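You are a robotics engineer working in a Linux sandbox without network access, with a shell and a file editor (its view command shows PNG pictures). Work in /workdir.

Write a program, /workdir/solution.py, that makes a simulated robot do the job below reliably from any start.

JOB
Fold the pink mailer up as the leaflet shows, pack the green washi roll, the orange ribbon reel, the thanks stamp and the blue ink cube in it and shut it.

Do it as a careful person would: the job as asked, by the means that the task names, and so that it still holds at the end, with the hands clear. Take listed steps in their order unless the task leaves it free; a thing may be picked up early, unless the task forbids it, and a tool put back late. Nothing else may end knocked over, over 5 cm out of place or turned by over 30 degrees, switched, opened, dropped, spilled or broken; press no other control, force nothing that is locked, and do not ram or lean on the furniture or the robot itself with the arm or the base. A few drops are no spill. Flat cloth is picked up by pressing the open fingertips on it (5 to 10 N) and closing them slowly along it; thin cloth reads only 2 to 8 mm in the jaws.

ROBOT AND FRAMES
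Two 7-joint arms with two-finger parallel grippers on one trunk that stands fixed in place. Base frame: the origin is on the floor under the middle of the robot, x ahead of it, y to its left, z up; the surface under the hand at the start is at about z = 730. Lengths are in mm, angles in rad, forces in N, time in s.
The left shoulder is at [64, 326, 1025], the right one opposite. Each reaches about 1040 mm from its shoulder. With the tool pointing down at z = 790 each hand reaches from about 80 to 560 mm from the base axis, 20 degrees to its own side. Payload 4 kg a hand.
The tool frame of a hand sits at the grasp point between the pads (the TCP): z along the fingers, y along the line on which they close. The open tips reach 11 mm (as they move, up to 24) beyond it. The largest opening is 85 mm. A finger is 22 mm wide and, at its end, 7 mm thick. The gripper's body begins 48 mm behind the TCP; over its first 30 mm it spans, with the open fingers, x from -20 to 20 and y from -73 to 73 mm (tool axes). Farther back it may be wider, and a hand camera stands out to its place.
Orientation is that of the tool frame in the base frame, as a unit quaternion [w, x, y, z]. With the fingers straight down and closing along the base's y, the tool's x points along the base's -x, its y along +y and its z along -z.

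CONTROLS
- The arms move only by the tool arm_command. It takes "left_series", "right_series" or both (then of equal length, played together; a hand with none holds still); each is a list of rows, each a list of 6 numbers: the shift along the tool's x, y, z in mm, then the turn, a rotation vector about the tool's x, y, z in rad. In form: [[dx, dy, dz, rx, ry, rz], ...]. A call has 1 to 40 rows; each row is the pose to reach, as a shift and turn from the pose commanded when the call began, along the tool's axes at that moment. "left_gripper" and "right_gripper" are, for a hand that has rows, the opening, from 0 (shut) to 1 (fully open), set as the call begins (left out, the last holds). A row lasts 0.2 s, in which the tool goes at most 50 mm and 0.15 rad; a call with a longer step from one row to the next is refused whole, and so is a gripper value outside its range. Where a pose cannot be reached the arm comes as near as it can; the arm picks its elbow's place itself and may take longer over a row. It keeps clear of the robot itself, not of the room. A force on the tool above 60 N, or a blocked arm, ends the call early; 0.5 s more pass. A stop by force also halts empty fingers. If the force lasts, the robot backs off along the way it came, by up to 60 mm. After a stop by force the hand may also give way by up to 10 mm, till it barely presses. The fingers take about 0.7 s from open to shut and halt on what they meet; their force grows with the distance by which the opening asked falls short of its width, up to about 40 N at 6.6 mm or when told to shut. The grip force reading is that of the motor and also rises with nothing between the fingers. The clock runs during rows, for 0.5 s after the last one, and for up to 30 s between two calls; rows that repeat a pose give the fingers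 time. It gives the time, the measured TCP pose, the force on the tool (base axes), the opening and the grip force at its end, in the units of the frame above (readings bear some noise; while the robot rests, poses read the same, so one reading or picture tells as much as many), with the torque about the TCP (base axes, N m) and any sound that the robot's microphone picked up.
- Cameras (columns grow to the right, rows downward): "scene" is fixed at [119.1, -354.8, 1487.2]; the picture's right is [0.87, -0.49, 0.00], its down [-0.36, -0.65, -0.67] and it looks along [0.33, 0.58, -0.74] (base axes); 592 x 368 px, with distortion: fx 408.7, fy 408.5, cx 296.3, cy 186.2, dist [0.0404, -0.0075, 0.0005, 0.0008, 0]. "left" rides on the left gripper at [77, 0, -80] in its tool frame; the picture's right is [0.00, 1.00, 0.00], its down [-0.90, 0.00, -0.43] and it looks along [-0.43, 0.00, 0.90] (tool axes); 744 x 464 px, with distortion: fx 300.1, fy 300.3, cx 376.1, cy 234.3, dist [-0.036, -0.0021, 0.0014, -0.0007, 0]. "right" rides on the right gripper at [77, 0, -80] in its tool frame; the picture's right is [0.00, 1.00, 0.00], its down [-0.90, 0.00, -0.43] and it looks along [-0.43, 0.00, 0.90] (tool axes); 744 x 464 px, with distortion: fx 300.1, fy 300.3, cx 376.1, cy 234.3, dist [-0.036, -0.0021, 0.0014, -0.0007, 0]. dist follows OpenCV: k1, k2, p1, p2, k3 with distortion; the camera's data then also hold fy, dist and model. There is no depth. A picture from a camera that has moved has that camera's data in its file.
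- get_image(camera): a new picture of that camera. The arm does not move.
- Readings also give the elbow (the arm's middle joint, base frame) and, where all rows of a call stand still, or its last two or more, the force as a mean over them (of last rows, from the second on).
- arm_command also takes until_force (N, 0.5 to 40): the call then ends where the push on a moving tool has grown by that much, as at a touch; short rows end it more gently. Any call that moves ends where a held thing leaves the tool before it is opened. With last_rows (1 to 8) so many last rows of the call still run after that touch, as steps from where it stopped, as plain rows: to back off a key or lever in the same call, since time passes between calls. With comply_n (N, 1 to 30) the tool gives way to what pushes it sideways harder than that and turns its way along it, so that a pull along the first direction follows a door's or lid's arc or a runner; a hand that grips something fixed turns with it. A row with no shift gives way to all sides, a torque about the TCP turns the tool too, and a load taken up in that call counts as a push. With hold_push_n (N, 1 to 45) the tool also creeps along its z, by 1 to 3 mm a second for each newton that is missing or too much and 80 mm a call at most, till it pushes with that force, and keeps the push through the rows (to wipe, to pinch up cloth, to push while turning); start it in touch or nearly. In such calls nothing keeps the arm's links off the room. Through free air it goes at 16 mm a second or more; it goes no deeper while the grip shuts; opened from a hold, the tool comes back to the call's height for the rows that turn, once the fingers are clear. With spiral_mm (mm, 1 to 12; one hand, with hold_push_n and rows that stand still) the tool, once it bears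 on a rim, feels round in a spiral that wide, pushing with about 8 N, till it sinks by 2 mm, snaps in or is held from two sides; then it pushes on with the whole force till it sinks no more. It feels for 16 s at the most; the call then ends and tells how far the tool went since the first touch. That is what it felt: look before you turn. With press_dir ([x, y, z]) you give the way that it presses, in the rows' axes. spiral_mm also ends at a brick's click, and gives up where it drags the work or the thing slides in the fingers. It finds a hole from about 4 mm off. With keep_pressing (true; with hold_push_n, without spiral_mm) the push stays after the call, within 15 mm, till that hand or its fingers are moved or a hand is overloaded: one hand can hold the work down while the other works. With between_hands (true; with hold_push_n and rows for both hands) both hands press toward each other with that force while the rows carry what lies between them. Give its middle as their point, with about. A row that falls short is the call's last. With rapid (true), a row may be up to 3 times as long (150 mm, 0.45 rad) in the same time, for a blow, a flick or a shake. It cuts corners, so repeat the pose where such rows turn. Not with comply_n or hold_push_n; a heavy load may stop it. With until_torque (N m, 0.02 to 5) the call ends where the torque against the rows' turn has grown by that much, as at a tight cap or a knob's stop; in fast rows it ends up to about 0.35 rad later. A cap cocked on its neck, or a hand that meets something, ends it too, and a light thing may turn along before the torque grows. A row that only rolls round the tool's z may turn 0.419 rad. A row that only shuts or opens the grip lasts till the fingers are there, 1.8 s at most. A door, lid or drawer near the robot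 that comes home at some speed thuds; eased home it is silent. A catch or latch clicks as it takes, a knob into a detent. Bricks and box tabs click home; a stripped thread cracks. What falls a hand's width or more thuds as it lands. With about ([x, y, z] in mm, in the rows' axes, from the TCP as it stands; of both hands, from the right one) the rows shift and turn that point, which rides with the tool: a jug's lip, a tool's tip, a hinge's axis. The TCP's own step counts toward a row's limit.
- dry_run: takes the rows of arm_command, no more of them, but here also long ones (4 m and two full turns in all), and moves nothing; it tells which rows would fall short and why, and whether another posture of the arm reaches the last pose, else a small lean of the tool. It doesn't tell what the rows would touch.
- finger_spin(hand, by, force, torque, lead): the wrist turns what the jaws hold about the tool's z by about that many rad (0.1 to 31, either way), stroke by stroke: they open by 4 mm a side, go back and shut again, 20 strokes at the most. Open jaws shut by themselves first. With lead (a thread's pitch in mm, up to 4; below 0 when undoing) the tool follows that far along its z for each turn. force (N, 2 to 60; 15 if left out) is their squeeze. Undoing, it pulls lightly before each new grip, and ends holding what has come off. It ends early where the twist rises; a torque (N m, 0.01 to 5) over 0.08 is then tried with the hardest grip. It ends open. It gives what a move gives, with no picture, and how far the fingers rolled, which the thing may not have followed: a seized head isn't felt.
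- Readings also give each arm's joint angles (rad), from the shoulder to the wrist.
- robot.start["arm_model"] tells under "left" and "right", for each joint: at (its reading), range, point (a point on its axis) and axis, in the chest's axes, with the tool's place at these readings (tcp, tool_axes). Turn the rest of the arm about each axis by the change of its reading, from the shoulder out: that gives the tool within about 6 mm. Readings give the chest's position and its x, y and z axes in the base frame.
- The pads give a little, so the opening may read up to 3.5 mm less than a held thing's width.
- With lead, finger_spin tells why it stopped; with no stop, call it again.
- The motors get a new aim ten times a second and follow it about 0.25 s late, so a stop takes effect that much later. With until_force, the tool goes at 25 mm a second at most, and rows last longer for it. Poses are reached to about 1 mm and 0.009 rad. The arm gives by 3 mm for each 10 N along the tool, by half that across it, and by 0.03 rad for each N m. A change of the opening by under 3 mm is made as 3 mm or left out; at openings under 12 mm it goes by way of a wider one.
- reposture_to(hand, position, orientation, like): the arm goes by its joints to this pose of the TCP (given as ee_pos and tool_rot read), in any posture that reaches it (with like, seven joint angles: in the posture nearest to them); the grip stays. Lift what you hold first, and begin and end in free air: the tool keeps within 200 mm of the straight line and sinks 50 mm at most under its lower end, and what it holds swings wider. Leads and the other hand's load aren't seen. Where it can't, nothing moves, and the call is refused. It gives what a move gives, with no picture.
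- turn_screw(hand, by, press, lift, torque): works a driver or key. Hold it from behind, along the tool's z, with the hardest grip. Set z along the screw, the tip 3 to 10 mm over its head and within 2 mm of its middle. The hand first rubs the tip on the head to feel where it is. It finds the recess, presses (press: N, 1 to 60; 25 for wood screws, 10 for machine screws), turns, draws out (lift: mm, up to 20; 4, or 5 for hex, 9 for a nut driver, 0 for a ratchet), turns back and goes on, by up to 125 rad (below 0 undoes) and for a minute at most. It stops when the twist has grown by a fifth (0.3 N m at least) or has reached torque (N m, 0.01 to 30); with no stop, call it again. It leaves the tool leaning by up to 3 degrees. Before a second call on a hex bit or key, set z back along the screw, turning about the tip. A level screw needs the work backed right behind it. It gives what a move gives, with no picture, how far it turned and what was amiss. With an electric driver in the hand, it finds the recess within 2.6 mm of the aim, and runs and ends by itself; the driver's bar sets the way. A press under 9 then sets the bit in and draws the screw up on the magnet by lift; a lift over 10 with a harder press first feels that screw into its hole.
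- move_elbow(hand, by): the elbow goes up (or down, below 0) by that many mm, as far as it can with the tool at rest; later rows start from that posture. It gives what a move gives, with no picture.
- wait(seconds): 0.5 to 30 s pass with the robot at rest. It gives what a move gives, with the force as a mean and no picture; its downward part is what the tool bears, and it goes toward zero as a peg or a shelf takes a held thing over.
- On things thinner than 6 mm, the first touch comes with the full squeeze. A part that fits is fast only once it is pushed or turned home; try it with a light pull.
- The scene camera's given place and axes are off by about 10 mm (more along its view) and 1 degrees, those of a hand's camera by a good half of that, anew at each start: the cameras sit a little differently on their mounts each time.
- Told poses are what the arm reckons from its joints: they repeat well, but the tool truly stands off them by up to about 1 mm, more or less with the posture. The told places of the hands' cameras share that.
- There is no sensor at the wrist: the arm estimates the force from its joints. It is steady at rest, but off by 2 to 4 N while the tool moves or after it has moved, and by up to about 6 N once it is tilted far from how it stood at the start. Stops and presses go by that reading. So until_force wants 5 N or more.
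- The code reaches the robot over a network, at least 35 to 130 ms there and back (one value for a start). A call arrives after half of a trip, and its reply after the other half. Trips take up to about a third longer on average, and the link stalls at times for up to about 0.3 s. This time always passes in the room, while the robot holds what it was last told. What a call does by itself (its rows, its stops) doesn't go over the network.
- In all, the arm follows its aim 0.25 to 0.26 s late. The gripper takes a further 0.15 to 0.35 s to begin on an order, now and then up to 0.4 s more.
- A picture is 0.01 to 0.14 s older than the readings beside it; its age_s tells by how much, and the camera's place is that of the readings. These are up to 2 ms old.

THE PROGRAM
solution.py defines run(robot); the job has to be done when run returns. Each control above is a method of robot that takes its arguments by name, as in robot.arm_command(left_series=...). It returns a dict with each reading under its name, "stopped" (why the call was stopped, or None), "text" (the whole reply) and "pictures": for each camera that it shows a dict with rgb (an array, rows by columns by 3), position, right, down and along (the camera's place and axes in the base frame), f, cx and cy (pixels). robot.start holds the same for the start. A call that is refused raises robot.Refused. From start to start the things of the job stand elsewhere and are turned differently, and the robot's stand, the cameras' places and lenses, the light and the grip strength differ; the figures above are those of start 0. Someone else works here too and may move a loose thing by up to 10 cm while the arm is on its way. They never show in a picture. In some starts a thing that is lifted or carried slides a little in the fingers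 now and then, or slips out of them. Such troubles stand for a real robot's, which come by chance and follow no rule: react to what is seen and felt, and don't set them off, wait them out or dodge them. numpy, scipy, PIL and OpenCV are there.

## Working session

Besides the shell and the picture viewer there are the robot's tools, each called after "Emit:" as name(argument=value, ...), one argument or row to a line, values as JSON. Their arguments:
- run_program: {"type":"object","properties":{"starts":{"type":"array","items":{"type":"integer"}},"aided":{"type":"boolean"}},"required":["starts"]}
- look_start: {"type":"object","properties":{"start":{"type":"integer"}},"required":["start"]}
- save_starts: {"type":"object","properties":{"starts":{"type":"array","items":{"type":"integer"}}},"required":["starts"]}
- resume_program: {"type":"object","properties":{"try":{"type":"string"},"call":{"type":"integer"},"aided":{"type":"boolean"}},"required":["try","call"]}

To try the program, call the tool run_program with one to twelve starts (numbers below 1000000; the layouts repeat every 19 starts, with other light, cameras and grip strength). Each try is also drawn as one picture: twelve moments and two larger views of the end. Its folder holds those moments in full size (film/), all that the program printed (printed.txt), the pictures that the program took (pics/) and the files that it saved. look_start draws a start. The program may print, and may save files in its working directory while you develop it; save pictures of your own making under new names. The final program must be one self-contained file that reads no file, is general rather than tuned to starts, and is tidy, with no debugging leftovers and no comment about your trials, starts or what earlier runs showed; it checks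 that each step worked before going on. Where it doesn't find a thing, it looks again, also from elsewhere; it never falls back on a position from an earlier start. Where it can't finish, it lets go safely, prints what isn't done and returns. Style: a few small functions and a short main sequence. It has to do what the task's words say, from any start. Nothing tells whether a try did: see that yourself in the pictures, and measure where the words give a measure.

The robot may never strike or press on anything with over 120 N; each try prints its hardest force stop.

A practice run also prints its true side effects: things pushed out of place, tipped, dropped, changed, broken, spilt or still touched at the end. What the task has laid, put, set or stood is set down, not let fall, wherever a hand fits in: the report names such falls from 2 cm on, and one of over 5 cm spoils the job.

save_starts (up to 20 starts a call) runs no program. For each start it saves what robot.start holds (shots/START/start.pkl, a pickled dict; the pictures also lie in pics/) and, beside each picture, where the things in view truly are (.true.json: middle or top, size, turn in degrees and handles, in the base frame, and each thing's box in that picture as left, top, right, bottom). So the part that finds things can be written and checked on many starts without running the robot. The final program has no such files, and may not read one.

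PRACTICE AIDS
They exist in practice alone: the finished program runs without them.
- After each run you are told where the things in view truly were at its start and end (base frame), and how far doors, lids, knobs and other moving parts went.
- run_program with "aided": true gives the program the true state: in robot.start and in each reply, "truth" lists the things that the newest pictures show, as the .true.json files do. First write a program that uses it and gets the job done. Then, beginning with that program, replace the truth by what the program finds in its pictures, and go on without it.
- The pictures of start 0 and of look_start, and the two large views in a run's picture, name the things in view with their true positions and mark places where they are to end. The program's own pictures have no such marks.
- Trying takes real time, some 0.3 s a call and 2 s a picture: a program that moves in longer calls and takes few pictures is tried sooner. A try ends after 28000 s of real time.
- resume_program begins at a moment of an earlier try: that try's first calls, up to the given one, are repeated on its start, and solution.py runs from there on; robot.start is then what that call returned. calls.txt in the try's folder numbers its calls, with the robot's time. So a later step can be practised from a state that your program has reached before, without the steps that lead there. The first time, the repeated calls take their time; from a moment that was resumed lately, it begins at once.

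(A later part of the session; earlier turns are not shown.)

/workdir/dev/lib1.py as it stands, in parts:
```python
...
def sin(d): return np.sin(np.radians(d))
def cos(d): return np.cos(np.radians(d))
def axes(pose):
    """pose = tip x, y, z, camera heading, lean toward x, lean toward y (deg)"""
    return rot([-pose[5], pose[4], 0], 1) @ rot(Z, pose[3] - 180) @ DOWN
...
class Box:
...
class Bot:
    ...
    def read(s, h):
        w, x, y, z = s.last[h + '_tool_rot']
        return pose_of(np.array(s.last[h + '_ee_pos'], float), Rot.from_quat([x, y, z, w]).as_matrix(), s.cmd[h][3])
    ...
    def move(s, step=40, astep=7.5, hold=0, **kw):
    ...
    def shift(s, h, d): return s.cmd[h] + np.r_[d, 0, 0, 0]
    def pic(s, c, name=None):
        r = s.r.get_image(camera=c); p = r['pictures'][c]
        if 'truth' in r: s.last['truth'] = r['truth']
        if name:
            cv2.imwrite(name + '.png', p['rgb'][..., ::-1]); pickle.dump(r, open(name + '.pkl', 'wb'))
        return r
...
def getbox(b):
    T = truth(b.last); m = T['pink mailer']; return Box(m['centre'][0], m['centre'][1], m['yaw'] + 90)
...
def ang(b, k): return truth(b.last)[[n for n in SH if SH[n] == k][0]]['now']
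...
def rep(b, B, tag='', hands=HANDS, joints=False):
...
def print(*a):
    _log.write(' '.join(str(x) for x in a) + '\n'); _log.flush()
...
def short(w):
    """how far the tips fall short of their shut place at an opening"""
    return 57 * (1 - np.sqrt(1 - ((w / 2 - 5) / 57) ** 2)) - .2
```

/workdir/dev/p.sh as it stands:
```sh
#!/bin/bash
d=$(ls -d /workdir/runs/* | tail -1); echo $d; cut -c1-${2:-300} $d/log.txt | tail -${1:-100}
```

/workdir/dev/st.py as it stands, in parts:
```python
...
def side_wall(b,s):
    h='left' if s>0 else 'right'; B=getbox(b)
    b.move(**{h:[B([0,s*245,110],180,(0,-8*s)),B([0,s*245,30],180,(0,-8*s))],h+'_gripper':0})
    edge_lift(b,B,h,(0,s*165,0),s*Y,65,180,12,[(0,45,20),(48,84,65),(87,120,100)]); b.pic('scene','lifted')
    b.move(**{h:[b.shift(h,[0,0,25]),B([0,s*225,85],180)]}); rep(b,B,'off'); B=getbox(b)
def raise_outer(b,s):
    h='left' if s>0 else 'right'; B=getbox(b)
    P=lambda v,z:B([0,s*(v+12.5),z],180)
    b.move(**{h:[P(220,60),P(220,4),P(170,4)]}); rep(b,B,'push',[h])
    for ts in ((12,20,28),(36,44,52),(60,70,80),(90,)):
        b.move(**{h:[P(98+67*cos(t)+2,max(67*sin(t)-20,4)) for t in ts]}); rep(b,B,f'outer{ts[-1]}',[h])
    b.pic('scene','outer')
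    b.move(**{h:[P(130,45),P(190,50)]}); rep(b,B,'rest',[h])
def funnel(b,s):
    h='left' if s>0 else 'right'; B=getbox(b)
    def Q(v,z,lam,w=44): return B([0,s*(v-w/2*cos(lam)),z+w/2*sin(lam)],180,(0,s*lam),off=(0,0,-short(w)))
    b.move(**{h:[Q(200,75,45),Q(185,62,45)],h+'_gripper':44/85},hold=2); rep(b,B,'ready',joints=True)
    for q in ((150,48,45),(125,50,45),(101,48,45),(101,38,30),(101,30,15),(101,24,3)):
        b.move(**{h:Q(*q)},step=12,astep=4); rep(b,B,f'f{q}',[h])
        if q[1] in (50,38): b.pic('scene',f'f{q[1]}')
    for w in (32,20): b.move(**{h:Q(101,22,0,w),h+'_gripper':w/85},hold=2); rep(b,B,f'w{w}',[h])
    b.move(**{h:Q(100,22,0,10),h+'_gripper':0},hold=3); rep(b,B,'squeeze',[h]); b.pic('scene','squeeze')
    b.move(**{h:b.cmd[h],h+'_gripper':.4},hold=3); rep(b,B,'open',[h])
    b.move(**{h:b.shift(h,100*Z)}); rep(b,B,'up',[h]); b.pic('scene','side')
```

```bash
cd /workdir && dev/p.sh 70 260
```

```text
/workdir/runs/021_start0
[held] t=13 l:(35,-9,7) e(-3,2,10) F(-5,5,30) r:(-143,-30,30) e(-1,0,0) F(1,2,0) | box(0,0,1) y0 t0 
[pushed] t=17 l:(36,-10,7) e(-2,2,10) F(-3,4,27) r:(-132,-30,0) e(-8,-0,4) F(-17,-1,12) | box(1,-0,1) y0 t0 
[lift57] t=22 r:(-94,-30,54) e(-5,-0,2) F(-10,-1,7) | box(6,-1,1) y0 t0 F=59 
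[off] t=24 l:(41,-10,7) e(4,2,10) F(3,3,27) r:(-160,-30,70) e(0,0,0) F(1,2,1) | box(6,-1,1) y0 t0 F=26 
[over] t=28 l:(35,-9,7) e(4,2,10) F(3,3,27) r:(-44,-44,32) e(-2,1,-0) F(-4,2,2) | box(0,0,1) y0 t0 F=130 
[rest] t=29 l:(29,-9,113) e(0,0,0) F(-0,-1,-0) r:(-91,-45,100) e(0,-0,-0) F(1,2,-1) | box(14,3,2) y4 t0 F=65 
[grip] t=34 l:(62,1,190) e(0,0,0) F(-1,1,-1) r:(-79,-45,21) e(-0,0,1) F(1,-2,5) w3 | box(-15,1,1) y0 t0 F=90 
[dragged] t=37 l:(118,-9,190) e(0,1,0) F(-2,-0,-0) r:(-63,-45,21) e(1,-0,0) F(2,2,2) w3 | box(2,1,2) y0 t0 
[held] t=41 l:(117,-10,7) e(-4,-0,9) F(-8,-1,28) r:(-63,-45,21) e(1,0,0) F(2,1,3) w3 | box(1,1,1) y0 t0 
[book] t=44 l:(119,-10,7) e(-1,-0,9) F(-4,-0,26) r:(44,-45,147) e(-4,-0,1) F(-4,0,3) w3 | box(53,1,67) y1 t77 F=32 B=74 lid=4 Lw=1 Rw=1 
[book] t=45 l:(119,-10,7) e(-1,-0,9) F(-4,-1,26) r:(101,-45,145) e(-2,0,2) F(-2,1,4) w3 | box(80,1,65) y1 t101 F=12 B=101 lid=4 
[book] t=46 l:(119,-10,7) e(-1,-0,9) F(-3,-0,28) q[ 0.   1.1  0.4  1.4 -0.7  1.4  0.6] r:(124,-44,138) e(-3,1,4) F(-2,5,5) w3 q[ 0.6  1.2 -0.5  0.5 -0.2  1.4  0.8] | box(91,1,61) y1 t112 F=4 B=111 
[back] t=48 l:(119,-10,7) e(-1,-0,9) F(-4,-0,29) r:(2,-46,128) e(1,-1,-1) F(0,-1,0) w3 | box(33,1,56) y1 t57 F=46 B=56 
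[free] t=50 l:(116,229,129) e(0,0,0) F(-0,-0,-0) r:(2,-44,128) e(1,1,-0) F(-0,0,0) w3 | box(33,1,56) y1 t56 F=47 B=55 Lo=1 
[laid] t=52 l:(116,229,129) e(-0,0,-0) F(-1,-0,0) r:(-63,-44,21) e(1,1,1) F(-1,2,4) w3 | box(1,2,2) y0 t0 F=90 B=44 
[over] t=54 l:(116,229,129) e(0,0,0) F(-1,-0,-0) q[-0.5  1.   0.5  1.1 -0.7  1.8  1. ] r:(-51,-45,16) e(-0,-0,1) F(-2,1,4) w3 q[ 0.5  1.3 -0.7  1.2 -0.3  0.9  0.8] | box(0,2,1) y1 t0 F=130 B=45 
[laid] t=57 l:(116,229,129) e(-0,0,-0) F(-0,0,-0) r:(-63,-45,21) e(1,0,1) F(3,2,2) w3 | box(1,2,2) y0 t0 F=90 
[behind] t=61 l:(119,134,19) e(0,0,-1) F(-1,-2,-1) | box(-1,0,2) y0 t0 
[half] t=62 l:(58,125,41) e(0,-0,-1) F(-0,1,-1) | box(-2,0,2) y1 t1 F=91 LBe=56 
[ear11] t=64 l:(50,75,38) e(0,0,-0) F(0,0,-0) q[-0.   0.7  0.7  2.2 -1.2  1.   0.1] | box(-1,-1,2) y0 t0 B=49 LBe=131 
[rest] t=66 | box(-1,0,2) y0 t0 F=90 LBe=66 
[behind] t=68 l:(-102,133,25) e(0,-1,-1) F(-1,-1,-0) | box(-1,0,1) y0 t0 B=45 
[half] t=69 l:(-36,125,26) e(0,-0,0) F(-2,0,-1) | box(2,-1,2) y-1 t0 LFe=56 
[ear1-1] t=71 l:(-26,75,26) e(1,0,-0) F(-0,1,-1) q[-0.   0.7  0.8  2.3 -1.   0.9  0. ] | box(0,-1,2) y0 t0 LFe=133 
[rest] t=72 | box(-1,0,2) y0 t0 LFe=67 
[let go] t=74 l:(-19,170,109) e(-0,-0,-1) F(-0,0,1) r:(-63,-47,20) e(1,0,-1) F(0,1,-1) w47 | box(3,-1,2) y1 t0 F=66 
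[held] t=84 l:(1,25,6) e(-1,0,8) F(-3,1,24) q[ 0.1  0.8  0.7  2.3 -1.2  0.9 -0. ] r:(53,-200,129) e(-0,0,-1) F(-1,1,-0) w47 q[ 0.7  0.6  0.1  1.8 -0.9  0.7 -1. ] | box(0,0,1) y0 t0 F=66 Lo=0 
[behind] t=87 r:(119,-133,19) e(1,0,-0) F(-2,2,-1) | box(0,0,1) y0 t0 
[half] t=89 r:(58,-125,40) e(0,1,-1) F(1,-0,-1) | box(0,0,1) y0 t0 B=59 RBe=60 
[ear-11] t=92 r:(50,-75,38) e(1,0,-1) F(-1,1,0) q[ 1.2  0.9  0.4  1.5 -0.9  0.5 -1.8] | box(0,0,1) y0 t0 B=48 RBe=132 
[rest] t=94 | box(0,0,1) y0 t0 B=45 RBe=69 
[behind] t=96 r:(-108,-134,23) e(1,-0,-1) F(-0,1,-1) | box(0,0,1) y0 t0 
[half] t=98 r:(-43,-125,34) e(1,-0,-0) F(-2,1,-2) | box(0,0,1) y0 t0 F=77 RFe=61 
[ear-1-1] t=100 r:(-34,-75,32) e(1,0,-1) F(-1,-0,1) q[ 1.2  0.8  0.3  1.6 -0.9  0.6 -1.8] | box(0,0,1) y0 t0 F=68 RFe=132 
[rest] t=101 | box(0,0,1) y0 t0 F=63 RFe=66 
```

```bash
cd /workdir && cat tmp/mont.py; ls runs/021_start0; tail -4 runs/021_start0/calls.txt | cut -c1-150; python3 - <<'EOF'
import cv2,numpy as np
a=[cv2.imread(f'/workdir/runs/021_start0/{n}.png') for n in ('book','ears')]
a=[cv2.resize(x[20:260,110:430],None,fx=2,fy=2,interpolation=cv2.INTER_CUBIC) for x in a]
cv2.imwrite('/workdir/tmp/m.png',np.hstack(a))
EOF
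```

```text
import sys, cv2, numpy as np
def mont(files, cols, out, scale=1.0, labels=None):
    ims=[cv2.imread(f) if isinstance(f,str) else f for f in files]
    ims=[cv2.resize(i,None,fx=scale,fy=scale,interpolation=cv2.INTER_AREA if scale<1 else cv2.INTER_CUBIC) for i in ims]
    h=max(i.shape[0] for i in ims); w=max(i.shape[1] for i in ims)
    rows=(len(ims)+cols-1)//cols
    M=np.zeros((rows*h,cols*w,3),np.uint8)
    for k,i in enumerate(ims):
        r,c=divmod(k,cols); M[r*h:r*h+i.shape[0],c*w:c*w+i.shape[1]]=i
        if labels: cv2.putText(M,str(labels[k]),(c*w+4,r*h+16),0,0.55,(0,255,255),2)
    cv2.imwrite(out,M)
book.pkl
book.png
calls.txt
ears.pkl
ears.png
film
film.png
log.txt
pics
printed.txt
solution.py
42 97.9 s arm_command
43 99.6 s arm_command
44 101.2 s arm_command
45 101.4 s get_image
```

View /workdir/tmp/m.png

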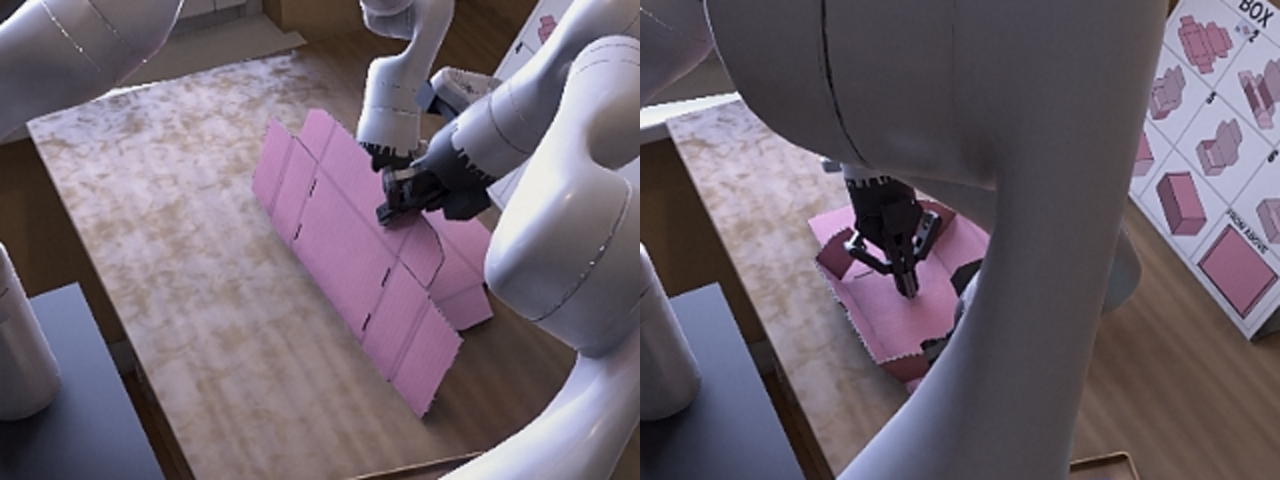

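```bash
cd /workdir && cat > dev/e1.py <<'EOF'
def run(robot):
    b=Bot(robot); B=getbox(b); rep(b,B,'start')
    b.move(right=B([0,-245,130],0,(0,0)))
    side_wall(b,-1); raise_outer(b,-1); funnel(b,-1)
EOF
cat dev/lib1.py dev/st.py dev/e1.py > solution.py
```

```text
(no output)
```

Emit:
resume_program(
  try="runs/021_start0",
  call=44,
  aided=true,
)

```text
start 0: the program ran to its end; ended at 152 s after 32 calls; force stops 0; side effects: swap box is still touched; picture: runs/022_start0/film.png
truly, at the start (base frame, mm): pink mailer middle [412.0, 252.0, 731.0], turned -63.0 degrees; green washi roll middle [314.0, -5.0, 743.0], turned 75.0 degrees; pink mailer inside top [416.0, 254.0, 733.0], turned -63.0 degrees; orange ribbon reel middle [387.0, -114.0, 743.0], turned -125.0 degrees; thanks stamp middle [291.0, -88.0, 743.0], turned -99.0 degrees; blue ink cube middle [410.0, -31.0, 743.0], turned -111.0 degrees; pink mailer back wall middle [497.0, 296.0, 731.0], turned to -0.0 degrees (shut 90.0, open 0.0); teal t-shirt middle [588.0, -250.0, 763.0], its own corners (two of the hem, then the upper outer ends) [[509.0, -197.0, 732.0], [684.0, -177.0, 735.0], [655.0, -245.0, 731.0], [566.0, -253.0, 731.0]], the middle of its top edge [652.0, -267.0, 732.0], 18% lying open; pink mailer right back ear middle [553.0, 185.0, 731.0], turned to 0.0 degrees (shut 90.0, open 0.0); pink mailer lid middle [581.0, 338.0, 731.0], turned to -0.0 degrees (shut 90.0, open 0.0); pink mailer right outer wall middle [472.0, 136.0, 731.0], turned to 0.0 degrees (shut 90.0, open 0.0); pink mailer left back ear middle [439.0, 405.0, 731.0], turned to 0.0 degrees (shut 90.0, open 0.0); pink mailer left outer wall middle [353.0, 367.0, 731.0], turned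 to 0.0 degrees (shut 90.0, open 0.0); pink mailer front wall middle [328.0, 208.0, 731.0], turned to 0.0 degrees (shut 90.0, open 0.0); pink mailer right lid wing middle [632.0, 241.0, 731.0], turned to 0.0 degrees (shut 90.0, open 0.0); pink mailer right wall top middle [488.0, 105.0, 731.0], turned to 0.0 degrees (shut 90.0, open 0.0)
truly, at the end (base frame, mm): pink mailer middle [368.0, 309.0, 731.0], turned -89.0 degrees; green washi roll middle [314.0, -5.0, 743.0], turned 75.0 degrees; pink mailer inside top [372.0, 309.0, 733.0], turned -89.0 degrees; orange ribbon reel middle [387.0, -114.0, 743.0], turned -125.0 degrees; thanks stamp middle [291.0, -88.0, 743.0], turned -99.0 degrees; blue ink cube middle [410.0, -31.0, 743.0], turned -111.0 degrees; pink mailer front wall middle [290.0, 307.0, 759.0], turned to 63.2 degrees (shut 90.0, open 0.0); pink mailer back wall middle [455.0, 311.0, 754.0], turned to 44.6 degrees (shut 90.0, open 0.0); pink mailer left front ear middle [312.0, 413.0, 770.0], turned to 66.4 degrees (shut 90.0, open 0.0); pink mailer left back ear middle [433.0, 417.0, 771.0], turned to 65.4 degrees (shut 90.0, open 0.0); pink mailer left outer wall middle [365.0, 438.0, 732.0], turned to 0.0 degrees (shut 90.0, open 0.0); pink mailer right front ear middle [317.0, 200.0, 770.0], turned to 65.8 degrees (shut 90.0, open 0.0); pink mailer right back ear middle [438.0, 205.0, 772.0], turned to 68.8 degrees (shut 90.0, open 0.0); pink mailer left wall top middle [364.0, 473.0, 732.0], turned to -0.0 degrees (shut 90.0, open 0.0); pink mailer right outer wall middle [372.0, 179.0, 732.0], turned to 0.1 degrees (shut 90.0, open 0.0); pink mailer right inner wall middle [373.0, 123.0, 757.0], turned to 56.0 degrees (shut 90.0, open 0.0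)
truly, parts that move: pink mailer back wall turns from 90 (shut) to 0 (open) degrees: -0 at the start, -0.1 to 111.1 on the way, 44.6 at the end; pink mailer right back ear turns from 90 (shut) to 0 (open) degrees: 0 at the start, 0 to 131.8 on the way, 68.8 at the end; pink mailer lid turns from 90 (shut) to 0 (open) degrees: -0 at the start, -0 to 4.3 on the way, 2.3 at the end; pink mailer right outer wall turns from 90 (shut) to 0 (open) degrees: 0 at the start, -0.1 to 6.9 on the way, 0.1 at the end; pink mailer left back ear turns from 90 (shut) to 0 (open) degrees: 0 at the start, 0 to 131 on the way, 65.4 at the end; pink mailer left outer wall turns from 90 (shut) to 0 (open) degrees: 0 at the start, 0 to 0.9 on the way, 0 at the end; pink mailer front wall turns from 90 (shut) to 0 (open) degrees: 0 at the start, 0 to 129.9 on the way, 63.2 at the end; pink mailer right lid wing turns from 90 (shut) to 0 (open) degrees: 0 at the start, 0 to 0.8 on the way, 0.8 at the end
```

```bash
cd /workdir && dev/p.sh 70 260
```

```text
/workdir/runs/022_start0
[start] t=101 l:(0,25,6) e(0,0,0) F(-3,1,26) r:(-20,-170,110) e(0,0,0) F(-0,1,-1) | box(0,0,1) y0 t0 F=63 B=45 LFe=67 LBe=66 RFe=66 
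[pushed] t=114 l:(0,25,6) e(0,-0,0) F(-3,1,26) r:(1,-234,0) e(-3,-6,4) F(-5,-13,13) | box(0,0,1) y0 t0 
[lift45] t=118 r:(2,-211,47) e(-1,-4,2) F(-2,-7,5) | box(0,3,1) y0 t0 RBe=69 Rt=13 Ri=35 
[lift84] t=121 r:(1,-161,57) e(-0,0,2) F(-0,1,5) | box(0,3,1) y0 t0 Rt=7 Ri=94 
[lift120] t=124 r:(0,-126,29) e(-0,-1,1) F(-0,-2,4) | box(0,3,1) y0 t0 RFe=73 RBe=69 Rt=8 Ri=143 
[off] t=126 l:(1,27,6) e(1,2,0) F(-4,5,25) r:(-1,-226,86) e(0,0,0) F(-2,2,-1) | box(0,3,1) y0 t0 RFe=66 Rt=1 Ri=73 
[push] t=128 r:(1,-183,3) e(1,-0,-1) F(1,0,1) | box(0,0,1) y0 t0 Ro=1 Rt=4 Ri=108 
[outer28] t=129 r:(1,-177,9) e(1,-5,-2) F(-1,-4,-0) | box(0,0,1) y0 t0 Ro=7 Ri=110 
[outer52] t=130 r:(1,-154,32) e(1,-0,-0) F(0,-2,-1) | box(0,0,1) y0 t0 Ro=4 Rt=6 Ri=120 
[outer80] t=132 r:(0,-124,46) e(0,-0,-0) F(0,-1,0) | box(0,0,1) y0 t0 RFe=69 Rt=7 Ri=131 
[outer90] t=132 r:(1,-113,46) e(1,-1,-1) F(-1,1,-0) | box(0,0,1) y0 t0 RFe=66 Ro=0 Rt=0 Ri=74 
[rest] t=134 r:(1,-203,51) e(1,-0,1) F(-0,2,0) | box(0,0,1) y0 t0 Rt=-2 Ri=54 
[ready] t=136 l:(1,24,6) e(1,2,0) F(-3,4,25) q[ 0.1  0.8  0.7  2.3 -1.2  0.9 -0. ] r:(1,-168,75) e(1,-0,-1) F(-0,2,-1) w44 q[ 0.1  0.9 -0.8  2.   0.7 -0.1  1.9] | box(0,0,1) y0 t0 Ri=56 
[f(150, 48, 45)] t=138 r:(1,-133,60) e(1,-0,-1) F(-1,1,-1) w44 | box(0,0,1) y0 t0 
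[f(125, 50, 45)] t=139 r:(1,-108,63) e(1,0,-1) F(1,1,-1) w44 | box(0,0,1) y0 t0 
[f(101, 48, 45)] t=140 r:(1,-84,62) e(1,0,-0) F(1,1,-0) w44 | box(0,0,1) y0 t0 
[f(101, 38, 30)] t=142 r:(1,-81,46) e(1,-0,-1) F(1,-0,0) w44 | box(0,0,1) y0 t0 
[f(101, 30, 15)] t=143 r:(1,-80,34) e(1,-0,0) F(-2,3,2) w44 | box(0,0,1) y0 t0 
[f(101, 24, 3)] t=144 r:(1,-79,23) e(1,-1,-0) F(1,0,2) w44 | box(0,0,1) y0 t0 
[w32] t=146 r:(1,-85,20) e(1,-0,-1) F(-1,1,0) w32 | box(0,0,1) y0 t0 
[w20] t=147 r:(1,-91,22) e(1,-0,-0) F(-0,2,1) w20 | box(0,0,1) y0 t0 
[squeeze] t=148 r:(1,-95,22) e(1,0,-1) F(1,3,1) | box(0,0,1) y0 t0 
[open] t=151 r:(1,-95,22) e(1,0,-0) F(1,3,0) w34 | box(0,0,1) y0 t0 
[up] t=152 r:(1,-96,122) e(1,-1,0) F(-2,1,-0) w34 | box(0,0,1) y0 t0 
```

```bash
cd /workdir && sed -n 44,60p runs/022_start0/calls.txt | tr '\n' ';'; python3 - <<'EOF'
import re
s=open('/workdir/dev/st.py').read()
a=s.index('def raise_outer'); c=s.index('def funnel')
s=s[:a]+'''def raise_outer(b,s):
    h='left' if s>0 else 'right'; B=getbox(b)
    P=lambda v,z:B([0,s*v,z],180,(0,s*25),off=(0,-s*6.5,0))
    b.move(**{h:[P(235,60),P(215,7),P(174,7),P(168,7)]}); rep(b,B,'push',[h])
    d=B.R@(-s*Y)
    b.move(**{h:b.cmd[h]},hold=4,hold_push_n=10,press_dir=d); rep(b,B,'pushed',[h])
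    b.cmd[h]=P(170,7)
    b.move(**{h:[P(98+72*cos(t),72*sin(t)) for t in range(6,46,3)]},hold_push_n=10,press_dir=d); rep(b,B,'lift',[h])
    for ts in ((50,),(60,70,80),(90,),(100,)):
        b.move(**{h:[P(98+50*cos(t)+2,50*sin(t)) for t in ts]},step=15); rep(b,B,f'outer{ts[-1]}',[h])
    b.pic('scene','outer')
    b.move(**{h:[P(130,40),P(190,50)]}); rep(b,B,'rest',[h])
'''+s[c:]
open('/workdir/dev/st.py','w').write(s)
EOF
cat > dev/e1.py <<'EOF'
def run(robot):
    b=Bot(robot); B=getbox(b); rep(b,B,'start')
    raise_outer(b,-1); funnel(b,-1)
EOF
cat dev/lib1.py dev/st.py dev/e1.py > solution.py; python3 -c "
import sys; sys.path.insert(0,'dev')
import os; os.chdir('/tmp')
from lib1 import *
import builtins
B=Box(0,0,0); p=B([0,-170,7],180,(0,-25),off=(0,6.5,0)); builtins.print(p, axes(p))"
```

```text
44 101.2 s arm_command;45 104.5 s arm_command;46 110.5 s arm_command;47 112.5 s arm_command;48 114.3 s arm_command;49 118.1 s arm_command;50 121.4 s arm_command;51 124.4 s arm_command;52 124.6 s get_image;53 126.1 s arm_command;54 127.7 s arm_command;55 129.0 s arm_command;56 130.3 s arm_command;57 131.6 s arm_command;58 132.5 s arm_command;59 132.6 s get_image;60 133.9 s arm_command;Traceback (most recent call last):
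  File "<string>", line 4, in <module>
    from lib1 import *
ModuleNotFoundError: No module named 'lib1'
```

Emit:
resume_program(
  try="runs/022_start0",
  call=53,
  aided=true,
)

```text
start 0: the program ran to its end; ended at 157 s after 25 calls; force stops 0; side effects: swap box is still touched; picture: runs/023_start0/film.png
truly, at the start (base frame, mm): pink mailer middle [412.0, 252.0, 731.0], turned -63.0 degrees; green washi roll middle [314.0, -5.0, 743.0], turned 75.0 degrees; pink mailer inside top [416.0, 254.0, 733.0], turned -63.0 degrees; orange ribbon reel middle [387.0, -114.0, 743.0], turned -125.0 degrees; thanks stamp middle [291.0, -88.0, 743.0], turned -99.0 degrees; blue ink cube middle [410.0, -31.0, 743.0], turned -111.0 degrees; pink mailer back wall middle [497.0, 296.0, 731.0], turned to -0.0 degrees (shut 90.0, open 0.0); teal t-shirt middle [588.0, -250.0, 763.0], its own corners (two of the hem, then the upper outer ends) [[509.0, -197.0, 732.0], [684.0, -177.0, 735.0], [655.0, -245.0, 731.0], [566.0, -253.0, 731.0]], the middle of its top edge [652.0, -267.0, 732.0], 18% lying open; pink mailer right back ear middle [553.0, 185.0, 731.0], turned to 0.0 degrees (shut 90.0, open 0.0); pink mailer lid middle [581.0, 338.0, 731.0], turned to -0.0 degrees (shut 90.0, open 0.0); pink mailer right outer wall middle [472.0, 136.0, 731.0], turned to 0.0 degrees (shut 90.0, open 0.0); pink mailer left back ear middle [439.0, 405.0, 731.0], turned to 0.0 degrees (shut 90.0, open 0.0); pink mailer left outer wall middle [353.0, 367.0, 731.0], turned to 0.0 degrees (shut 90.0, open 0.0); pink mailer front wall middle [328.0, 208.0, 731.0], turned to 0.0 degrees (shut 90.0, open 0.0); pink mailer right lid wing middle [632.0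, 241.0, 731.0], turned to 0.0 degrees (shut 90.0, open 0.0); pink mailer right wall top middle [488.0, 105.0, 731.0], turned to 0.0 degrees (shut 90.0, open 0.0)
truly, at the end (base frame, mm): pink mailer middle [368.0, 309.0, 731.0], turned -89.0 degrees; green washi roll middle [314.0, -5.0, 743.0], turned 75.0 degrees; pink mailer inside top [372.0, 309.0, 733.0], turned -89.0 degrees; orange ribbon reel middle [387.0, -114.0, 743.0], turned -125.0 degrees; thanks stamp middle [291.0, -88.0, 743.0], turned -99.0 degrees; blue ink cube middle [410.0, -31.0, 743.0], turned -111.0 degrees; pink mailer front wall middle [290.0, 307.0, 759.0], turned to 63.2 degrees (shut 90.0, open 0.0); pink mailer back wall middle [455.0, 311.0, 754.0], turned to 44.6 degrees (shut 90.0, open 0.0); pink mailer left front ear middle [312.0, 413.0, 770.0], turned to 66.4 degrees (shut 90.0, open 0.0); pink mailer left back ear middle [433.0, 417.0, 771.0], turned to 65.4 degrees (shut 90.0, open 0.0); pink mailer left outer wall middle [365.0, 438.0, 732.0], turned to 0.0 degrees (shut 90.0, open 0.0); pink mailer right front ear middle [317.0, 200.0, 770.0], turned to 65.8 degrees (shut 90.0, open 0.0); pink mailer right back ear middle [438.0, 205.0, 772.0], turned to 68.8 degrees (shut 90.0, open 0.0); pink mailer right outer wall middle [372.0, 179.0, 732.0], turned to 0.1 degrees (shut 90.0, open 0.0); pink mailer right inner wall middle [373.0, 123.0, 757.0], turned to 56.1 degrees (shut 90.0, open 0.0); pink mailer right wall top middle [373.0, 144.0, 732.0], turned to -1.5 degrees (shut 90.0, open 0.0)
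truly, parts that move: pink mailer back wall turns from 90 (shut) to 0 (open) degrees: -0 at the start, -0 to 44.8 on the way, 44.6 at the end; pink mailer right back ear turns from 90 (shut) to 0 (open) degrees: 0 at the start, 0 to 69.4 on the way, 68.8 at the end; pink mailer lid turns from 90 (shut) to 0 (open) degrees: -0 at the start, -0 to 2 on the way, 2 at the end; pink mailer right outer wall turns from 90 (shut) to 0 (open) degrees: 0 at the start, -0.1 to 2.9 on the way, 0.1 at the end; pink mailer left back ear turns from 90 (shut) to 0 (open) degrees: 0 at the start, 0 to 65.6 on the way, 65.4 at the end; pink mailer left outer wall turns from 90 (shut) to 0 (open) degrees: 0 at the start, 0 to 0.1 on the way, 0 at the end; pink mailer front wall turns from 90 (shut) to 0 (open) degrees: 0 at the start, 0 to 63.3 on the way, 63.2 at the end; pink mailer right lid wing turns from 90 (shut) to 0 (open) degrees: 0 at the start, 0 to 0.8 on the way, 0.8 at the end
```

```bash
cd /workdir && dev/p.sh 70 260
```

```text
/workdir/runs/023_start0
[start] t=126 l:(1,24,6) e(0,0,0) F(-4,5,25) r:(-1,-229,86) e(0,0,0) F(-2,2,-1) | box(0,0,1) y0 t0 F=63 B=45 LFe=66 LBe=65 RFe=66 RBe=69 Rt=1 Ri=73 
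[push] t=129 r:(1,-176,4) e(1,-2,-1) F(1,-2,-0) | box(0,0,1) y0 t0 Rt=3 Ri=93 
[pushed] t=130 r:(1,-171,3) e(-0,-4,1) F(-1,-8,2) | box(0,0,1) y0 t0 Rt=4 Ri=113 
[lift] t=134 r:(1,-124,48) e(-0,-0,-0) F(-1,-0,-0) | box(0,0,1) y0 t0 Ro=3 Rt=6 Ri=128 
[outer50] t=135 r:(-1,-138,35) e(0,0,0) F(-1,2,3) | box(0,0,1) y0 t0 Ro=0 Ri=130 
[outer80] t=136 r:(0,-114,47) e(0,0,0) F(-1,-0,1) | box(0,0,1) y0 t0 Ro=1 Ri=128 
[outer90] t=137 r:(-0,-106,46) e(-0,-0,-1) F(-0,1,-1) | box(0,0,1) y0 t0 Rt=1 Ri=74 
[outer100] t=138 r:(1,-97,45) e(1,0,-1) F(-2,1,1) | box(0,0,1) y0 t0 Ri=73 
[rest] t=139 r:(-1,-196,47) e(-1,-1,-0) F(-0,2,1) | box(0,0,1) y0 t0 lid=2 Ro=0 Rt=-2 Ri=52 
[ready] t=141 l:(1,24,6) e(0,-0,0) F(-4,5,25) q[ 0.1  0.8  0.7  2.3 -1.2  0.9 -0. ] r:(0,-168,75) e(0,-0,-1) F(1,1,1) w44 q[ 0.1  0.9 -0.8  2.   0.7 -0.1  1.9] | box(0,0,1) y0 t0 Ri=56 
[f(150, 48, 45)] t=142 r:(0,-133,61) e(0,-0,-1) F(-2,-0,1) w44 | box(0,0,1) y0 t0 Rw=1 
[f(125, 50, 45)] t=144 r:(0,-108,63) e(0,-0,-1) F(-1,1,1) w44 | box(0,0,1) y0 t0 
[f(101, 48, 45)] t=145 r:(-0,-84,61) e(-0,0,-1) F(0,1,-0) w44 | box(0,0,1) y0 t0 
[f(101, 38, 30)] t=146 r:(0,-81,46) e(0,-0,-1) F(-2,-0,-1) w44 | box(0,0,1) y0 t0 
[f(101, 30, 15)] t=148 r:(0,-79,33) e(0,0,-1) F(-1,2,1) w44 | box(0,0,1) y0 t0 
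[f(101, 24, 3)] t=149 r:(0,-78,22) e(0,1,-1) F(-2,2,-1) w44 | box(0,0,1) y0 t0 
[w32] t=151 r:(-0,-85,20) e(-0,0,-1) F(-1,3,2) w32 | box(0,0,1) y0 t0 
[w20] t=152 r:(0,-91,21) e(0,0,-1) F(-1,2,-0) w20 | box(0,0,1) y0 t0 
[squeeze] t=153 r:(1,-95,22) e(1,0,-0) F(-1,3,1) | box(0,0,1) y0 t0 
[open] t=155 r:(0,-95,22) e(0,-0,-0) F(-1,3,1) w34 | box(0,0,1) y0 t0 
[up] t=157 r:(0,-95,122) e(0,-0,-0) F(-0,1,-1) w34 | box(0,0,1) y0 t0 
```

```bash
cd /workdir
python3 - <<'EOF'
s=open('/workdir/dev/st.py').read()
a=s.index('def raise_outer')
s=s[:a]+'''def raise_outer(b,s):
    h='left' if s>0 else 'right'; B=getbox(b); K='L' if s>0 else 'R'
    al=ang(b,K+'i')+ang(b,K+'t')
    def G(o,a,r=38):
        return B([0,s*(98+70*cos(o)+r*cos(o+a)),1.5+70*sin(o)+r*sin(o+a)],180,(0,s*(90-o-a)))
    b.move(**{h:[G(0,al,90),G(0,al)],h+'_gripper':.5}); rep(b,B,'at',[h])
    b.move(**{h:G(0,al),h+'_gripper':0},hold=3); rep(b,B,'pinch',[h])
    b.move(**{h:[G(o,al+(55-al)*min(o/30,1)) for o in range(6,61,6)]}); rep(b,B,'lift',joints=True)
    b.move(**{h:[G(o,60) for o in (50,40,30)]}); rep(b,B,'down',[h])
    b.move(**{h:b.cmd[h],h+'_gripper':.5},hold=2); rep(b,B,'let go',[h])
    b.move(**{h:G(30,60,90)}); rep(b,B,'rest',[h])
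def funnel(b,s):
    h='left' if s>0 else 'right'; B=getbox(b)
    def Q(v,z,lam,w): return B([0,s*(v-w/2*cos(lam)),z+w/2*sin(lam)],180,(0,s*lam),off=(0,0,short(w)))
    O=lambda t,r=52:(98+r*cos(t)+2*sin(t),r*sin(t)-2*cos(t))
    b.move(**{h:[Q(230,100,35,85),Q(215,45,45,85),Q(185,16,48,85)],h+'_gripper':1}); rep(b,B,'ready',joints=True)
    b.move(**{h:Q(*O(18),50,85)},step=15); rep(b,B,'under',[h])
    b.move(**{h:[Q(*O(t),50,85) for t in range(26,61,8)]}); rep(b,B,'o60',[h])
    b.move(**{h:[Q(*O(t),52,85) for t in range(66,91,8)]}); rep(b,B,'o90',[h]); b.pic('scene','o90')
    b.move(**{h:Q(100,52,52,60),h+'_gripper':60/85},hold=2); rep(b,B,'w60',[h])
    b.move(**{h:Q(100,50,48,44),h+'_gripper':44/85},hold=2); rep(b,B,'w44',[h])
    for q in ((100,40,30),(100,32,15),(100,26,3)):
        b.move(**{h:Q(*q,44)},step=12,astep=4); rep(b,B,f'f{q}',[h])
        if q[1] in (40,): b.pic('scene',f'f{q[1]}')
    for w in (32,20): b.move(**{h:Q(100,24,0,w),h+'_gripper':w/85},hold=2); rep(b,B,f'w{w}',[h])
    b.move(**{h:Q(99.5,24,0,10),h+'_gripper':0},hold=3); rep(b,B,'squeeze',[h]); b.pic('scene','squeeze')
    b.move(**{h:b.cmd[h],h+'_gripper':.4},hold=3); rep(b,B,'open',[h])
    b.move(**{h:b.shift(h,100*Z)}); rep(b,B,'up',[h]); b.pic('scene','side')
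'''
open('/workdir/dev/st.py','w').write(s)
EOF
cat dev/lib1.py dev/st.py dev/e1.py > solution.py; cd /tmp; python3 -c "
import sys; sys.path.insert(0,'/workdir/dev')
from lib1 import *
import builtins
builtins.print([short(w) for w in (0,10,20,44,60,85)]); B=Box(0,0,0); builtins.print(B([0,0,20],180,(0,0),off=(0,0,-10)))"
```

```text
[np.float64(0.019721733686441978), np.float64(-0.2), np.float64(0.019721733686441978), np.float64(2.3941179650582267), np.float64(5.575006100537207), np.float64(13.872735936237447)]
[  0.   0. 740. 180.   0.   0.]
```

```bash
cd /workdir && sed -i 's/off=(0,0,short(w))/off=(0,0,-short(w))/' dev/st.py && cat dev/lib1.py dev/st.py dev/e1.py > solution.py
```

```text
(no output)
```

Emit:
resume_program(
  try="runs/022_start0",
  call=53,
  aided=true,
)

```text
start 0: the program ran to its end; ended at 160 s after 24 calls; force stops 0; side effects: swap box is still touched; picture: runs/024_start0/film.png
truly, at the start (base frame, mm): pink mailer middle [412.0, 252.0, 731.0], turned -63.0 degrees; green washi roll middle [314.0, -5.0, 743.0], turned 75.0 degrees; pink mailer inside top [416.0, 254.0, 733.0], turned -63.0 degrees; orange ribbon reel middle [387.0, -114.0, 743.0], turned -125.0 degrees; thanks stamp middle [291.0, -88.0, 743.0], turned -99.0 degrees; blue ink cube middle [410.0, -31.0, 743.0], turned -111.0 degrees; pink mailer back wall middle [497.0, 296.0, 731.0], turned to -0.0 degrees (shut 90.0, open 0.0); teal t-shirt middle [588.0, -250.0, 763.0], its own corners (two of the hem, then the upper outer ends) [[509.0, -197.0, 732.0], [684.0, -177.0, 735.0], [655.0, -245.0, 731.0], [566.0, -253.0, 731.0]], the middle of its top edge [652.0, -267.0, 732.0], 18% lying open; pink mailer right back ear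 middle [553.0, 185.0, 731.0], turned to 0.0 degrees (shut 90.0, open 0.0); pink mailer lid middle [581.0, 338.0, 731.0], turned to -0.0 degrees (shut 90.0, open 0.0); pink mailer right outer wall middle [472.0, 136.0, 731.0], turned to 0.0 degrees (shut 90.0, open 0.0); pink mailer left back ear middle [439.0, 405.0, 731.0], turned to 0.0 degrees (shut 90.0, open 0.0); pink mailer left outer wall middle [353.0, 367.0, 731.0], turned to 0.0 degrees (shut 90.0, open 0.0); pink mailer front wall middle [328.0, 208.0, 731.0], turned to 0.0 degrees (shut 90.0, open 0.0); pink mailer right lid wing middle [632.0, 241.0, 731.0], turned to 0.0 degrees (shut 90.0, open 0.0); pink mailer right wall top middle [488.0, 105.0, 731.0], turned to 0.0 degrees (shut 90.0, open 0.0)
truly, at the end (base frame, mm): pink mailer middle [369.0, 308.0, 731.0], turned -89.0 degrees; green washi roll middle [314.0, -5.0, 743.0], turned 75.0 degrees; pink mailer inside top [373.0, 308.0, 733.0], turned -89.0 degrees; orange ribbon reel middle [387.0, -114.0, 743.0], turned -125.0 degrees; thanks stamp middle [291.0, -88.0, 743.0], turned -99.0 degrees; blue ink cube middle [410.0, -31.0, 743.0], turned -111.0 degrees; pink mailer right inner wall middle [372.0, 174.0, 816.0], turned to 55.2 degrees (shut 90.0, open 0.0); pink mailer front wall middle [287.0, 306.0, 758.0], turned to 56.7 degrees (shut 90.0, open 0.0); pink mailer back wall middle [455.0, 310.0, 754.0], turned to 45.9 degrees (shut 90.0, open 0.0); pink mailer left front ear middle [307.0, 413.0, 771.0], turned to 66.4 degrees (shut 90.0, open 0.0); pink mailer right wall top middle [372.0, 168.0, 783.0], turned to 0.0 degrees (shut 90.0, open 0.0); pink mailer left back ear middle [432.0, 416.0, 771.0], turned to 65.3 degrees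 (shut 90.0, open 0.0); pink mailer left outer wall middle [365.0, 438.0, 732.0], turned to 0.3 degrees (shut 90.0, open 0.0); pink mailer right outer wall middle [371.0, 190.0, 756.0], turned to 51.1 degrees (shut 90.0, open 0.0); pink mailer right front ear middle [313.0, 200.0, 771.0], turned to 65.8 degrees (shut 90.0, open 0.0); pink mailer right back ear middle [437.0, 204.0, 772.0], turned to 68.8 degrees (shut 90.0, open 0.0)
truly, parts that move: pink mailer back wall turns from 90 (shut) to 0 (open) degrees: -0 at the start, -0 to 49.9 on the way, 45.9 at the end; pink mailer right back ear turns from 90 (shut) to 0 (open) degrees: 0 at the start, 0 to 120.4 on the way, 68.8 at the end; pink mailer lid turns from 90 (shut) to 0 (open) degrees: -0 at the start, -0 to 2.1 on the way, 2.1 at the end; pink mailer right outer wall turns from 90 (shut) to 0 (open) degrees: 0 at the start, 0 to 101.6 on the way, 51.1 at the end; pink mailer left back ear turns from 90 (shut) to 0 (open) degrees: 0 at the start, 0 to 65.4 on the way, 65.3 at the end; pink mailer left outer wall turns from 90 (shut) to 0 (open) degrees: 0 at the start, 0 to 0.3 on the way, 0.3 at the end; pink mailer front wall turns from 90 (shut) to 0 (open) degrees: 0 at the start, 0 to 63.3 on the way, 56.7 at the end; pink mailer right lid wing turns from 90 (shut) to 0 (open) degrees: 0 at the start, 0 to 0.8 on the way, 0.8 at the end
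```

```bash
cd /workdir && dev/p.sh 70 260
```

```text
/workdir/runs/024_start0
[start] t=126 l:(1,24,6) e(0,0,0) F(-4,5,25) r:(-1,-229,86) e(0,0,0) F(-2,2,-1) | box(0,0,1) y0 t0 F=63 B=45 lid=2 LFe=66 LBe=65 RFe=66 RBe=69 Rt=1 Ri=73 
[at] t=128 r:(1,-177,38) e(1,1,-1) F(1,1,1) w42 | box(0,0,1) y0 t0 
[pinch] t=130 r:(1,-178,38) e(1,0,-0) F(-0,2,0) w3 | box(0,0,1) y0 t0 
  TEXT ['right hand out of reach, approached as far as the arm can: row 9 (row 9: the arm would meet the other arm; short by 4.0 mm and 0.035 rad)']
STOPPED None
[lift] t=132 l:(1,24,6) e(0,-1,0) F(-2,4,24) q[ 0.1  0.8  0.7  2.3 -1.2  0.9 -0. ] r:(1,-131,92) e(-1,-0,-1) F(-1,-1,-3) w3 q[ 1.   1.2 -0.4  0.7  0.5  1.7  1.9] | box(1,-1,1) y1 t0 F=62 RFe=68 Ro=52 Ri=55 
[down] t=134 r:(1,-158,75) e(0,0,0) F(1,1,0) w3 | box(1,-1,1) y1 t0 RFe=66 Ro=31 Rt=0 Ri=59 
[let go] t=136 r:(-0,-158,74) e(-1,0,-1) F(-0,2,-1) w43 | box(1,-1,1) y1 t0 Ro=22 Ri=62 
[rest] t=137 r:(-1,-159,125) e(-1,-0,-1) F(-0,2,-1) w43 | box(1,-1,1) y1 t0 
[ready] t=140 l:(1,25,6) e(0,-1,0) F(-3,4,25) q[ 0.1  0.8  0.7  2.3 -1.2  0.9 -0. ] r:(-1,-146,37) e(-1,0,-2) F(-1,2,0) w85 q[ 0.1  1.1 -0.8  2.   0.5 -0.2  2.2] | box(0,0,1) y0 t0 
[under] t=141 r:(-1,-109,36) e(-1,1,-2) F(-0,-0,-1) w85 | box(0,0,1) y0 t0 Ro=21 Ri=72 
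[o60] t=142 r:(-1,-90,65) e(-1,-0,-2) F(-3,-3,-0) w85 | box(0,0,1) y0 t0 F=61 RFe=68 Ro=54 
[o90] t=144 r:(-1,-63,76) e(-1,-0,-0) F(-2,-3,2) w85 | box(0,0,1) y0 t0 F=59 RFe=88 RBe=96 Ro=88 Ri=63 
[w60] t=145 r:(-0,-81,69) e(-0,-4,-3) F(-1,-4,1) w73 | box(0,0,1) y0 t0 RFe=81 Ro=75 Rt=-12 Ri=78 Rw=1 
[w44] t=146 r:(-0,-83,69) e(-0,0,4) F(-2,-0,9) w71 | box(0,0,1) y0 t0 RFe=80 Ro=73 Rt=-10 Ri=80 
[f(100, 40, 30)] t=149 r:(0,-70,65) e(0,10,16) F(-3,5,20) w68 | box(0,0,1) y0 t0 RFe=87 Ro=85 Rt=-7 Ri=79 
[f(100, 32, 15)] t=150 r:(0,-61,60) e(0,17,25) F(-5,11,28) w67 | box(0,0,1) y0 t0 B=47 RFe=97 RBe=109 Ro=94 Rt=-1 Ri=75 
[f(100, 26, 3)] t=151 r:(0,-55,54) e(0,23,29) F(-1,20,29) w66 | box(-0,-1,1) y0 t0 F=57 B=50 RFe=115 RBe=120 Ro=102 Rt=-5 Ri=81 
[w32] t=153 r:(1,-81,37) e(1,3,14) F(-4,-1,20) w60 | box(-0,-1,1) y0 t0 B=46 RFe=89 RBe=97 Ro=86 Rt=-4 Ri=77 
[w20] t=154 r:(1,-85,37) e(1,5,13) F(-1,3,20) w59 | box(-0,-1,1) y0 t0 RFe=85 RBe=94 Ro=82 Rt=-1 
[squeeze] t=156 r:(1,-88,37) e(1,6,13) F(-1,6,17) w59 | box(-0,-1,1) y0 t0 RFe=83 RBe=91 Ro=79 Rt=0 
[open] t=158 r:(1,-90,38) e(1,5,13) F(1,3,0) w59 | box(-0,-1,1) y0 t0 Ro=78 
  TEXT ['stopped in row 3 (right hand): the held thing left the tool; the commanded pose is now the measured one']
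STOPPED stopped in row 3 (right hand): the held thing left the tool; the commanded pose is now the measured one
[up] t=160 r:(-1,-94,115) e(-1,0,-0) F(-1,1,-0) w34 | box(0,0,1) y-1 t0 RFe=66 Ro=51 Ri=55 
```

```bash
cd /workdir && sed -n 54,62p runs/024_start0/calls.txt | tr '\n' ';'; python3 - <<'EOF'
s=open('/workdir/dev/st.py').read()
a=s.index("    b.move(**{h:[Q(230,100,35,85)"); c=s.index("    for q in ((100,40,30)")
s=s[:a]+'''    b.move(**{h:[Q(230,110,35,13),Q(215,40,48,13),Q(190,16,50,13)],h+'_gripper':0}); rep(b,B,'ready',joints=True)
    b.move(**{h:Q(*O(16,58),50,13)},step=15); rep(b,B,'under',[h])
    b.move(**{h:[Q(*O(t),50-(t-26)*.3,13) for t in range(26,99,8)]}); rep(b,B,'o98',[h])
    b.move(**{h:[Q(*O(80),35,13),Q(*O(55),45,13),Q(*O(48,115),50,13)]}); rep(b,B,'rest',[h])
    b.move(**{h:Q(*O(48,115),50,44),h+'_gripper':44/85},hold=2)
    for t,r in ((52,75),(62,60),(75,56),(90,52)):
        b.move(**{h:Q(*O(t,r),50,44)},step=15); rep(b,B,f'o{t}',[h])
    b.pic('scene','o90')
'''+s[c:]
s=s.replace("for o in range(6,61,6)]","for o in range(6,55,6)]").replace("for o in (50,40,30)]","for o in (44,34,24)]").replace("G(30,60,90)","G(24,60,90)")
open('/workdir/dev/st.py','w').write(s)
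EOF
cat > dev/e1.py <<'EOF'
def run(robot):
    b=Bot(robot); B=getbox(b); rep(b,B,'start')
    funnel(b,-1)
EOF
cat dev/lib1.py dev/st.py dev/e1.py > solution.py
```

```text
54 127.8 s arm_command;55 130.0 s arm_command;56 132.4 s arm_command;57 134.1 s arm_command;58 135.9 s arm_command;59 137.1 s arm_command;60 139.5 s arm_command;61 140.7 s arm_command;62 142.3 s arm_command;
```

Emit:
resume_program(
  try="runs/024_start0",
  call=59,
  aided=true,
)

```text
start 0: the program ran to its end; ended at 165 s after 21 calls; force stops 0; side effects: swap box is still touched; picture: runs/025_start0/film.png
truly, at the start (base frame, mm): pink mailer middle [412.0, 252.0, 731.0], turned -63.0 degrees; green washi roll middle [314.0, -5.0, 743.0], turned 75.0 degrees; pink mailer inside top [416.0, 254.0, 733.0], turned -63.0 degrees; orange ribbon reel middle [387.0, -114.0, 743.0], turned -125.0 degrees; thanks stamp middle [291.0, -88.0, 743.0], turned -99.0 degrees; blue ink cube middle [410.0, -31.0, 743.0], turned -111.0 degrees; pink mailer back wall middle [497.0, 296.0, 731.0], turned to -0.0 degrees (shut 90.0, open 0.0); teal t-shirt middle [588.0, -250.0, 763.0], its own corners (two of the hem, then the upper outer ends) [[509.0, -197.0, 732.0], [684.0, -177.0, 735.0], [655.0, -245.0, 731.0], [566.0, -253.0, 731.0]], the middle of its top edge [652.0, -267.0, 732.0], 18% lying open; pink mailer right back ear middle [553.0, 185.0, 731.0], turned to 0.0 degrees (shut 90.0, open 0.0); pink mailer lid middle [581.0, 338.0, 731.0], turned to -0.0 degrees (shut 90.0, open 0.0); pink mailer right outer wall middle [472.0, 136.0, 731.0], turned to 0.0 degrees (shut 90.0, open 0.0); pink mailer left back ear middle [439.0, 405.0, 731.0], turned to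 0.0 degrees (shut 90.0, open 0.0); pink mailer left outer wall middle [353.0, 367.0, 731.0], turned to 0.0 degrees (shut 90.0, open 0.0); pink mailer front wall middle [328.0, 208.0, 731.0], turned to 0.0 degrees (shut 90.0, open 0.0); pink mailer right lid wing middle [632.0, 241.0, 731.0], turned to 0.0 degrees (shut 90.0, open 0.0); pink mailer right wall top middle [488.0, 105.0, 731.0], turned to 0.0 degrees (shut 90.0, open 0.0)
truly, at the end (base frame, mm): pink mailer middle [370.0, 314.0, 731.0], turned -88.0 degrees; green washi roll middle [314.0, -5.0, 743.0], turned 75.0 degrees; pink mailer inside top [374.0, 314.0, 733.0], turned -88.0 degrees; orange ribbon reel middle [387.0, -114.0, 743.0], turned -125.0 degrees; blue ink cube middle [410.0, -31.0, 743.0], turned -111.0 degrees; pink mailer front wall middle [288.0, 311.0, 757.0], turned to 54.5 degrees (shut 90.0, open 0.0); pink mailer back wall middle [456.0, 317.0, 755.0], turned to 46.7 degrees (shut 90.0, open 0.0); pink mailer left front ear middle [306.0, 419.0, 771.0], turned to 66.1 degrees (shut 90.0, open 0.0); pink mailer left back ear middle [432.0, 424.0, 771.0], turned to 65.1 degrees (shut 90.0, open 0.0); pink mailer left outer wall middle [365.0, 444.0, 731.0], turned to 0.0 degrees (shut 90.0, open 0.0); pink mailer right inner wall middle [374.0, 204.0, 815.0], turned to 71.2 degrees (shut 90.0, open 0.0); pink mailer left wall top middle [364.0, 479.0, 732.0], turned to 0.0 degrees (shut 90.0, open 0.0); pink mailer right outer wall middle [374.0, 201.0, 759.0], turned to 61.1 degrees (shut 90.0, open 0.0); pink mailer right wall top middle [375.0, 184.0, 790.0], turned to 1.5 degrees (shut 90.0, open 0.0); pink mailer right front ear middle [315.0, 209.0, 772.0], turned to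 73.6 degrees (shut 90.0, open 0.0); pink mailer right back ear middle [438.0, 214.0, 773.0], turned to 75.0 degrees (shut 90.0, open 0.0)
truly, parts that move: pink mailer back wall turns from 90 (shut) to 0 (open) degrees: -0 at the start, -0 to 53 on the way, 46.7 at the end; pink mailer right back ear turns from 90 (shut) to 0 (open) degrees: 0 at the start, 0 to 133.5 on the way, 75 at the end; pink mailer lid turns from 90 (shut) to 0 (open) degrees: -0 at the start, -0 to 2 on the way, 1.9 at the end; pink mailer right outer wall turns from 90 (shut) to 0 (open) degrees: 0 at the start, 0 to 109.6 on the way, 61.1 at the end; pink mailer left back ear turns from 90 (shut) to 0 (open) degrees: 0 at the start, 0 to 65.4 on the way, 65.1 at the end; pink mailer left outer wall turns from 90 (shut) to 0 (open) degrees: 0 at the start, 0 to 0 on the way, 0 at the end; pink mailer front wall turns from 90 (shut) to 0 (open) degrees: 0 at the start, 0 to 63.3 on the way, 54.5 at the end; pink mailer right lid wing turns from 90 (shut) to 0 (open) degrees: 0 at the start, 0 to 0.8 on the way, 0.8 at the end
```

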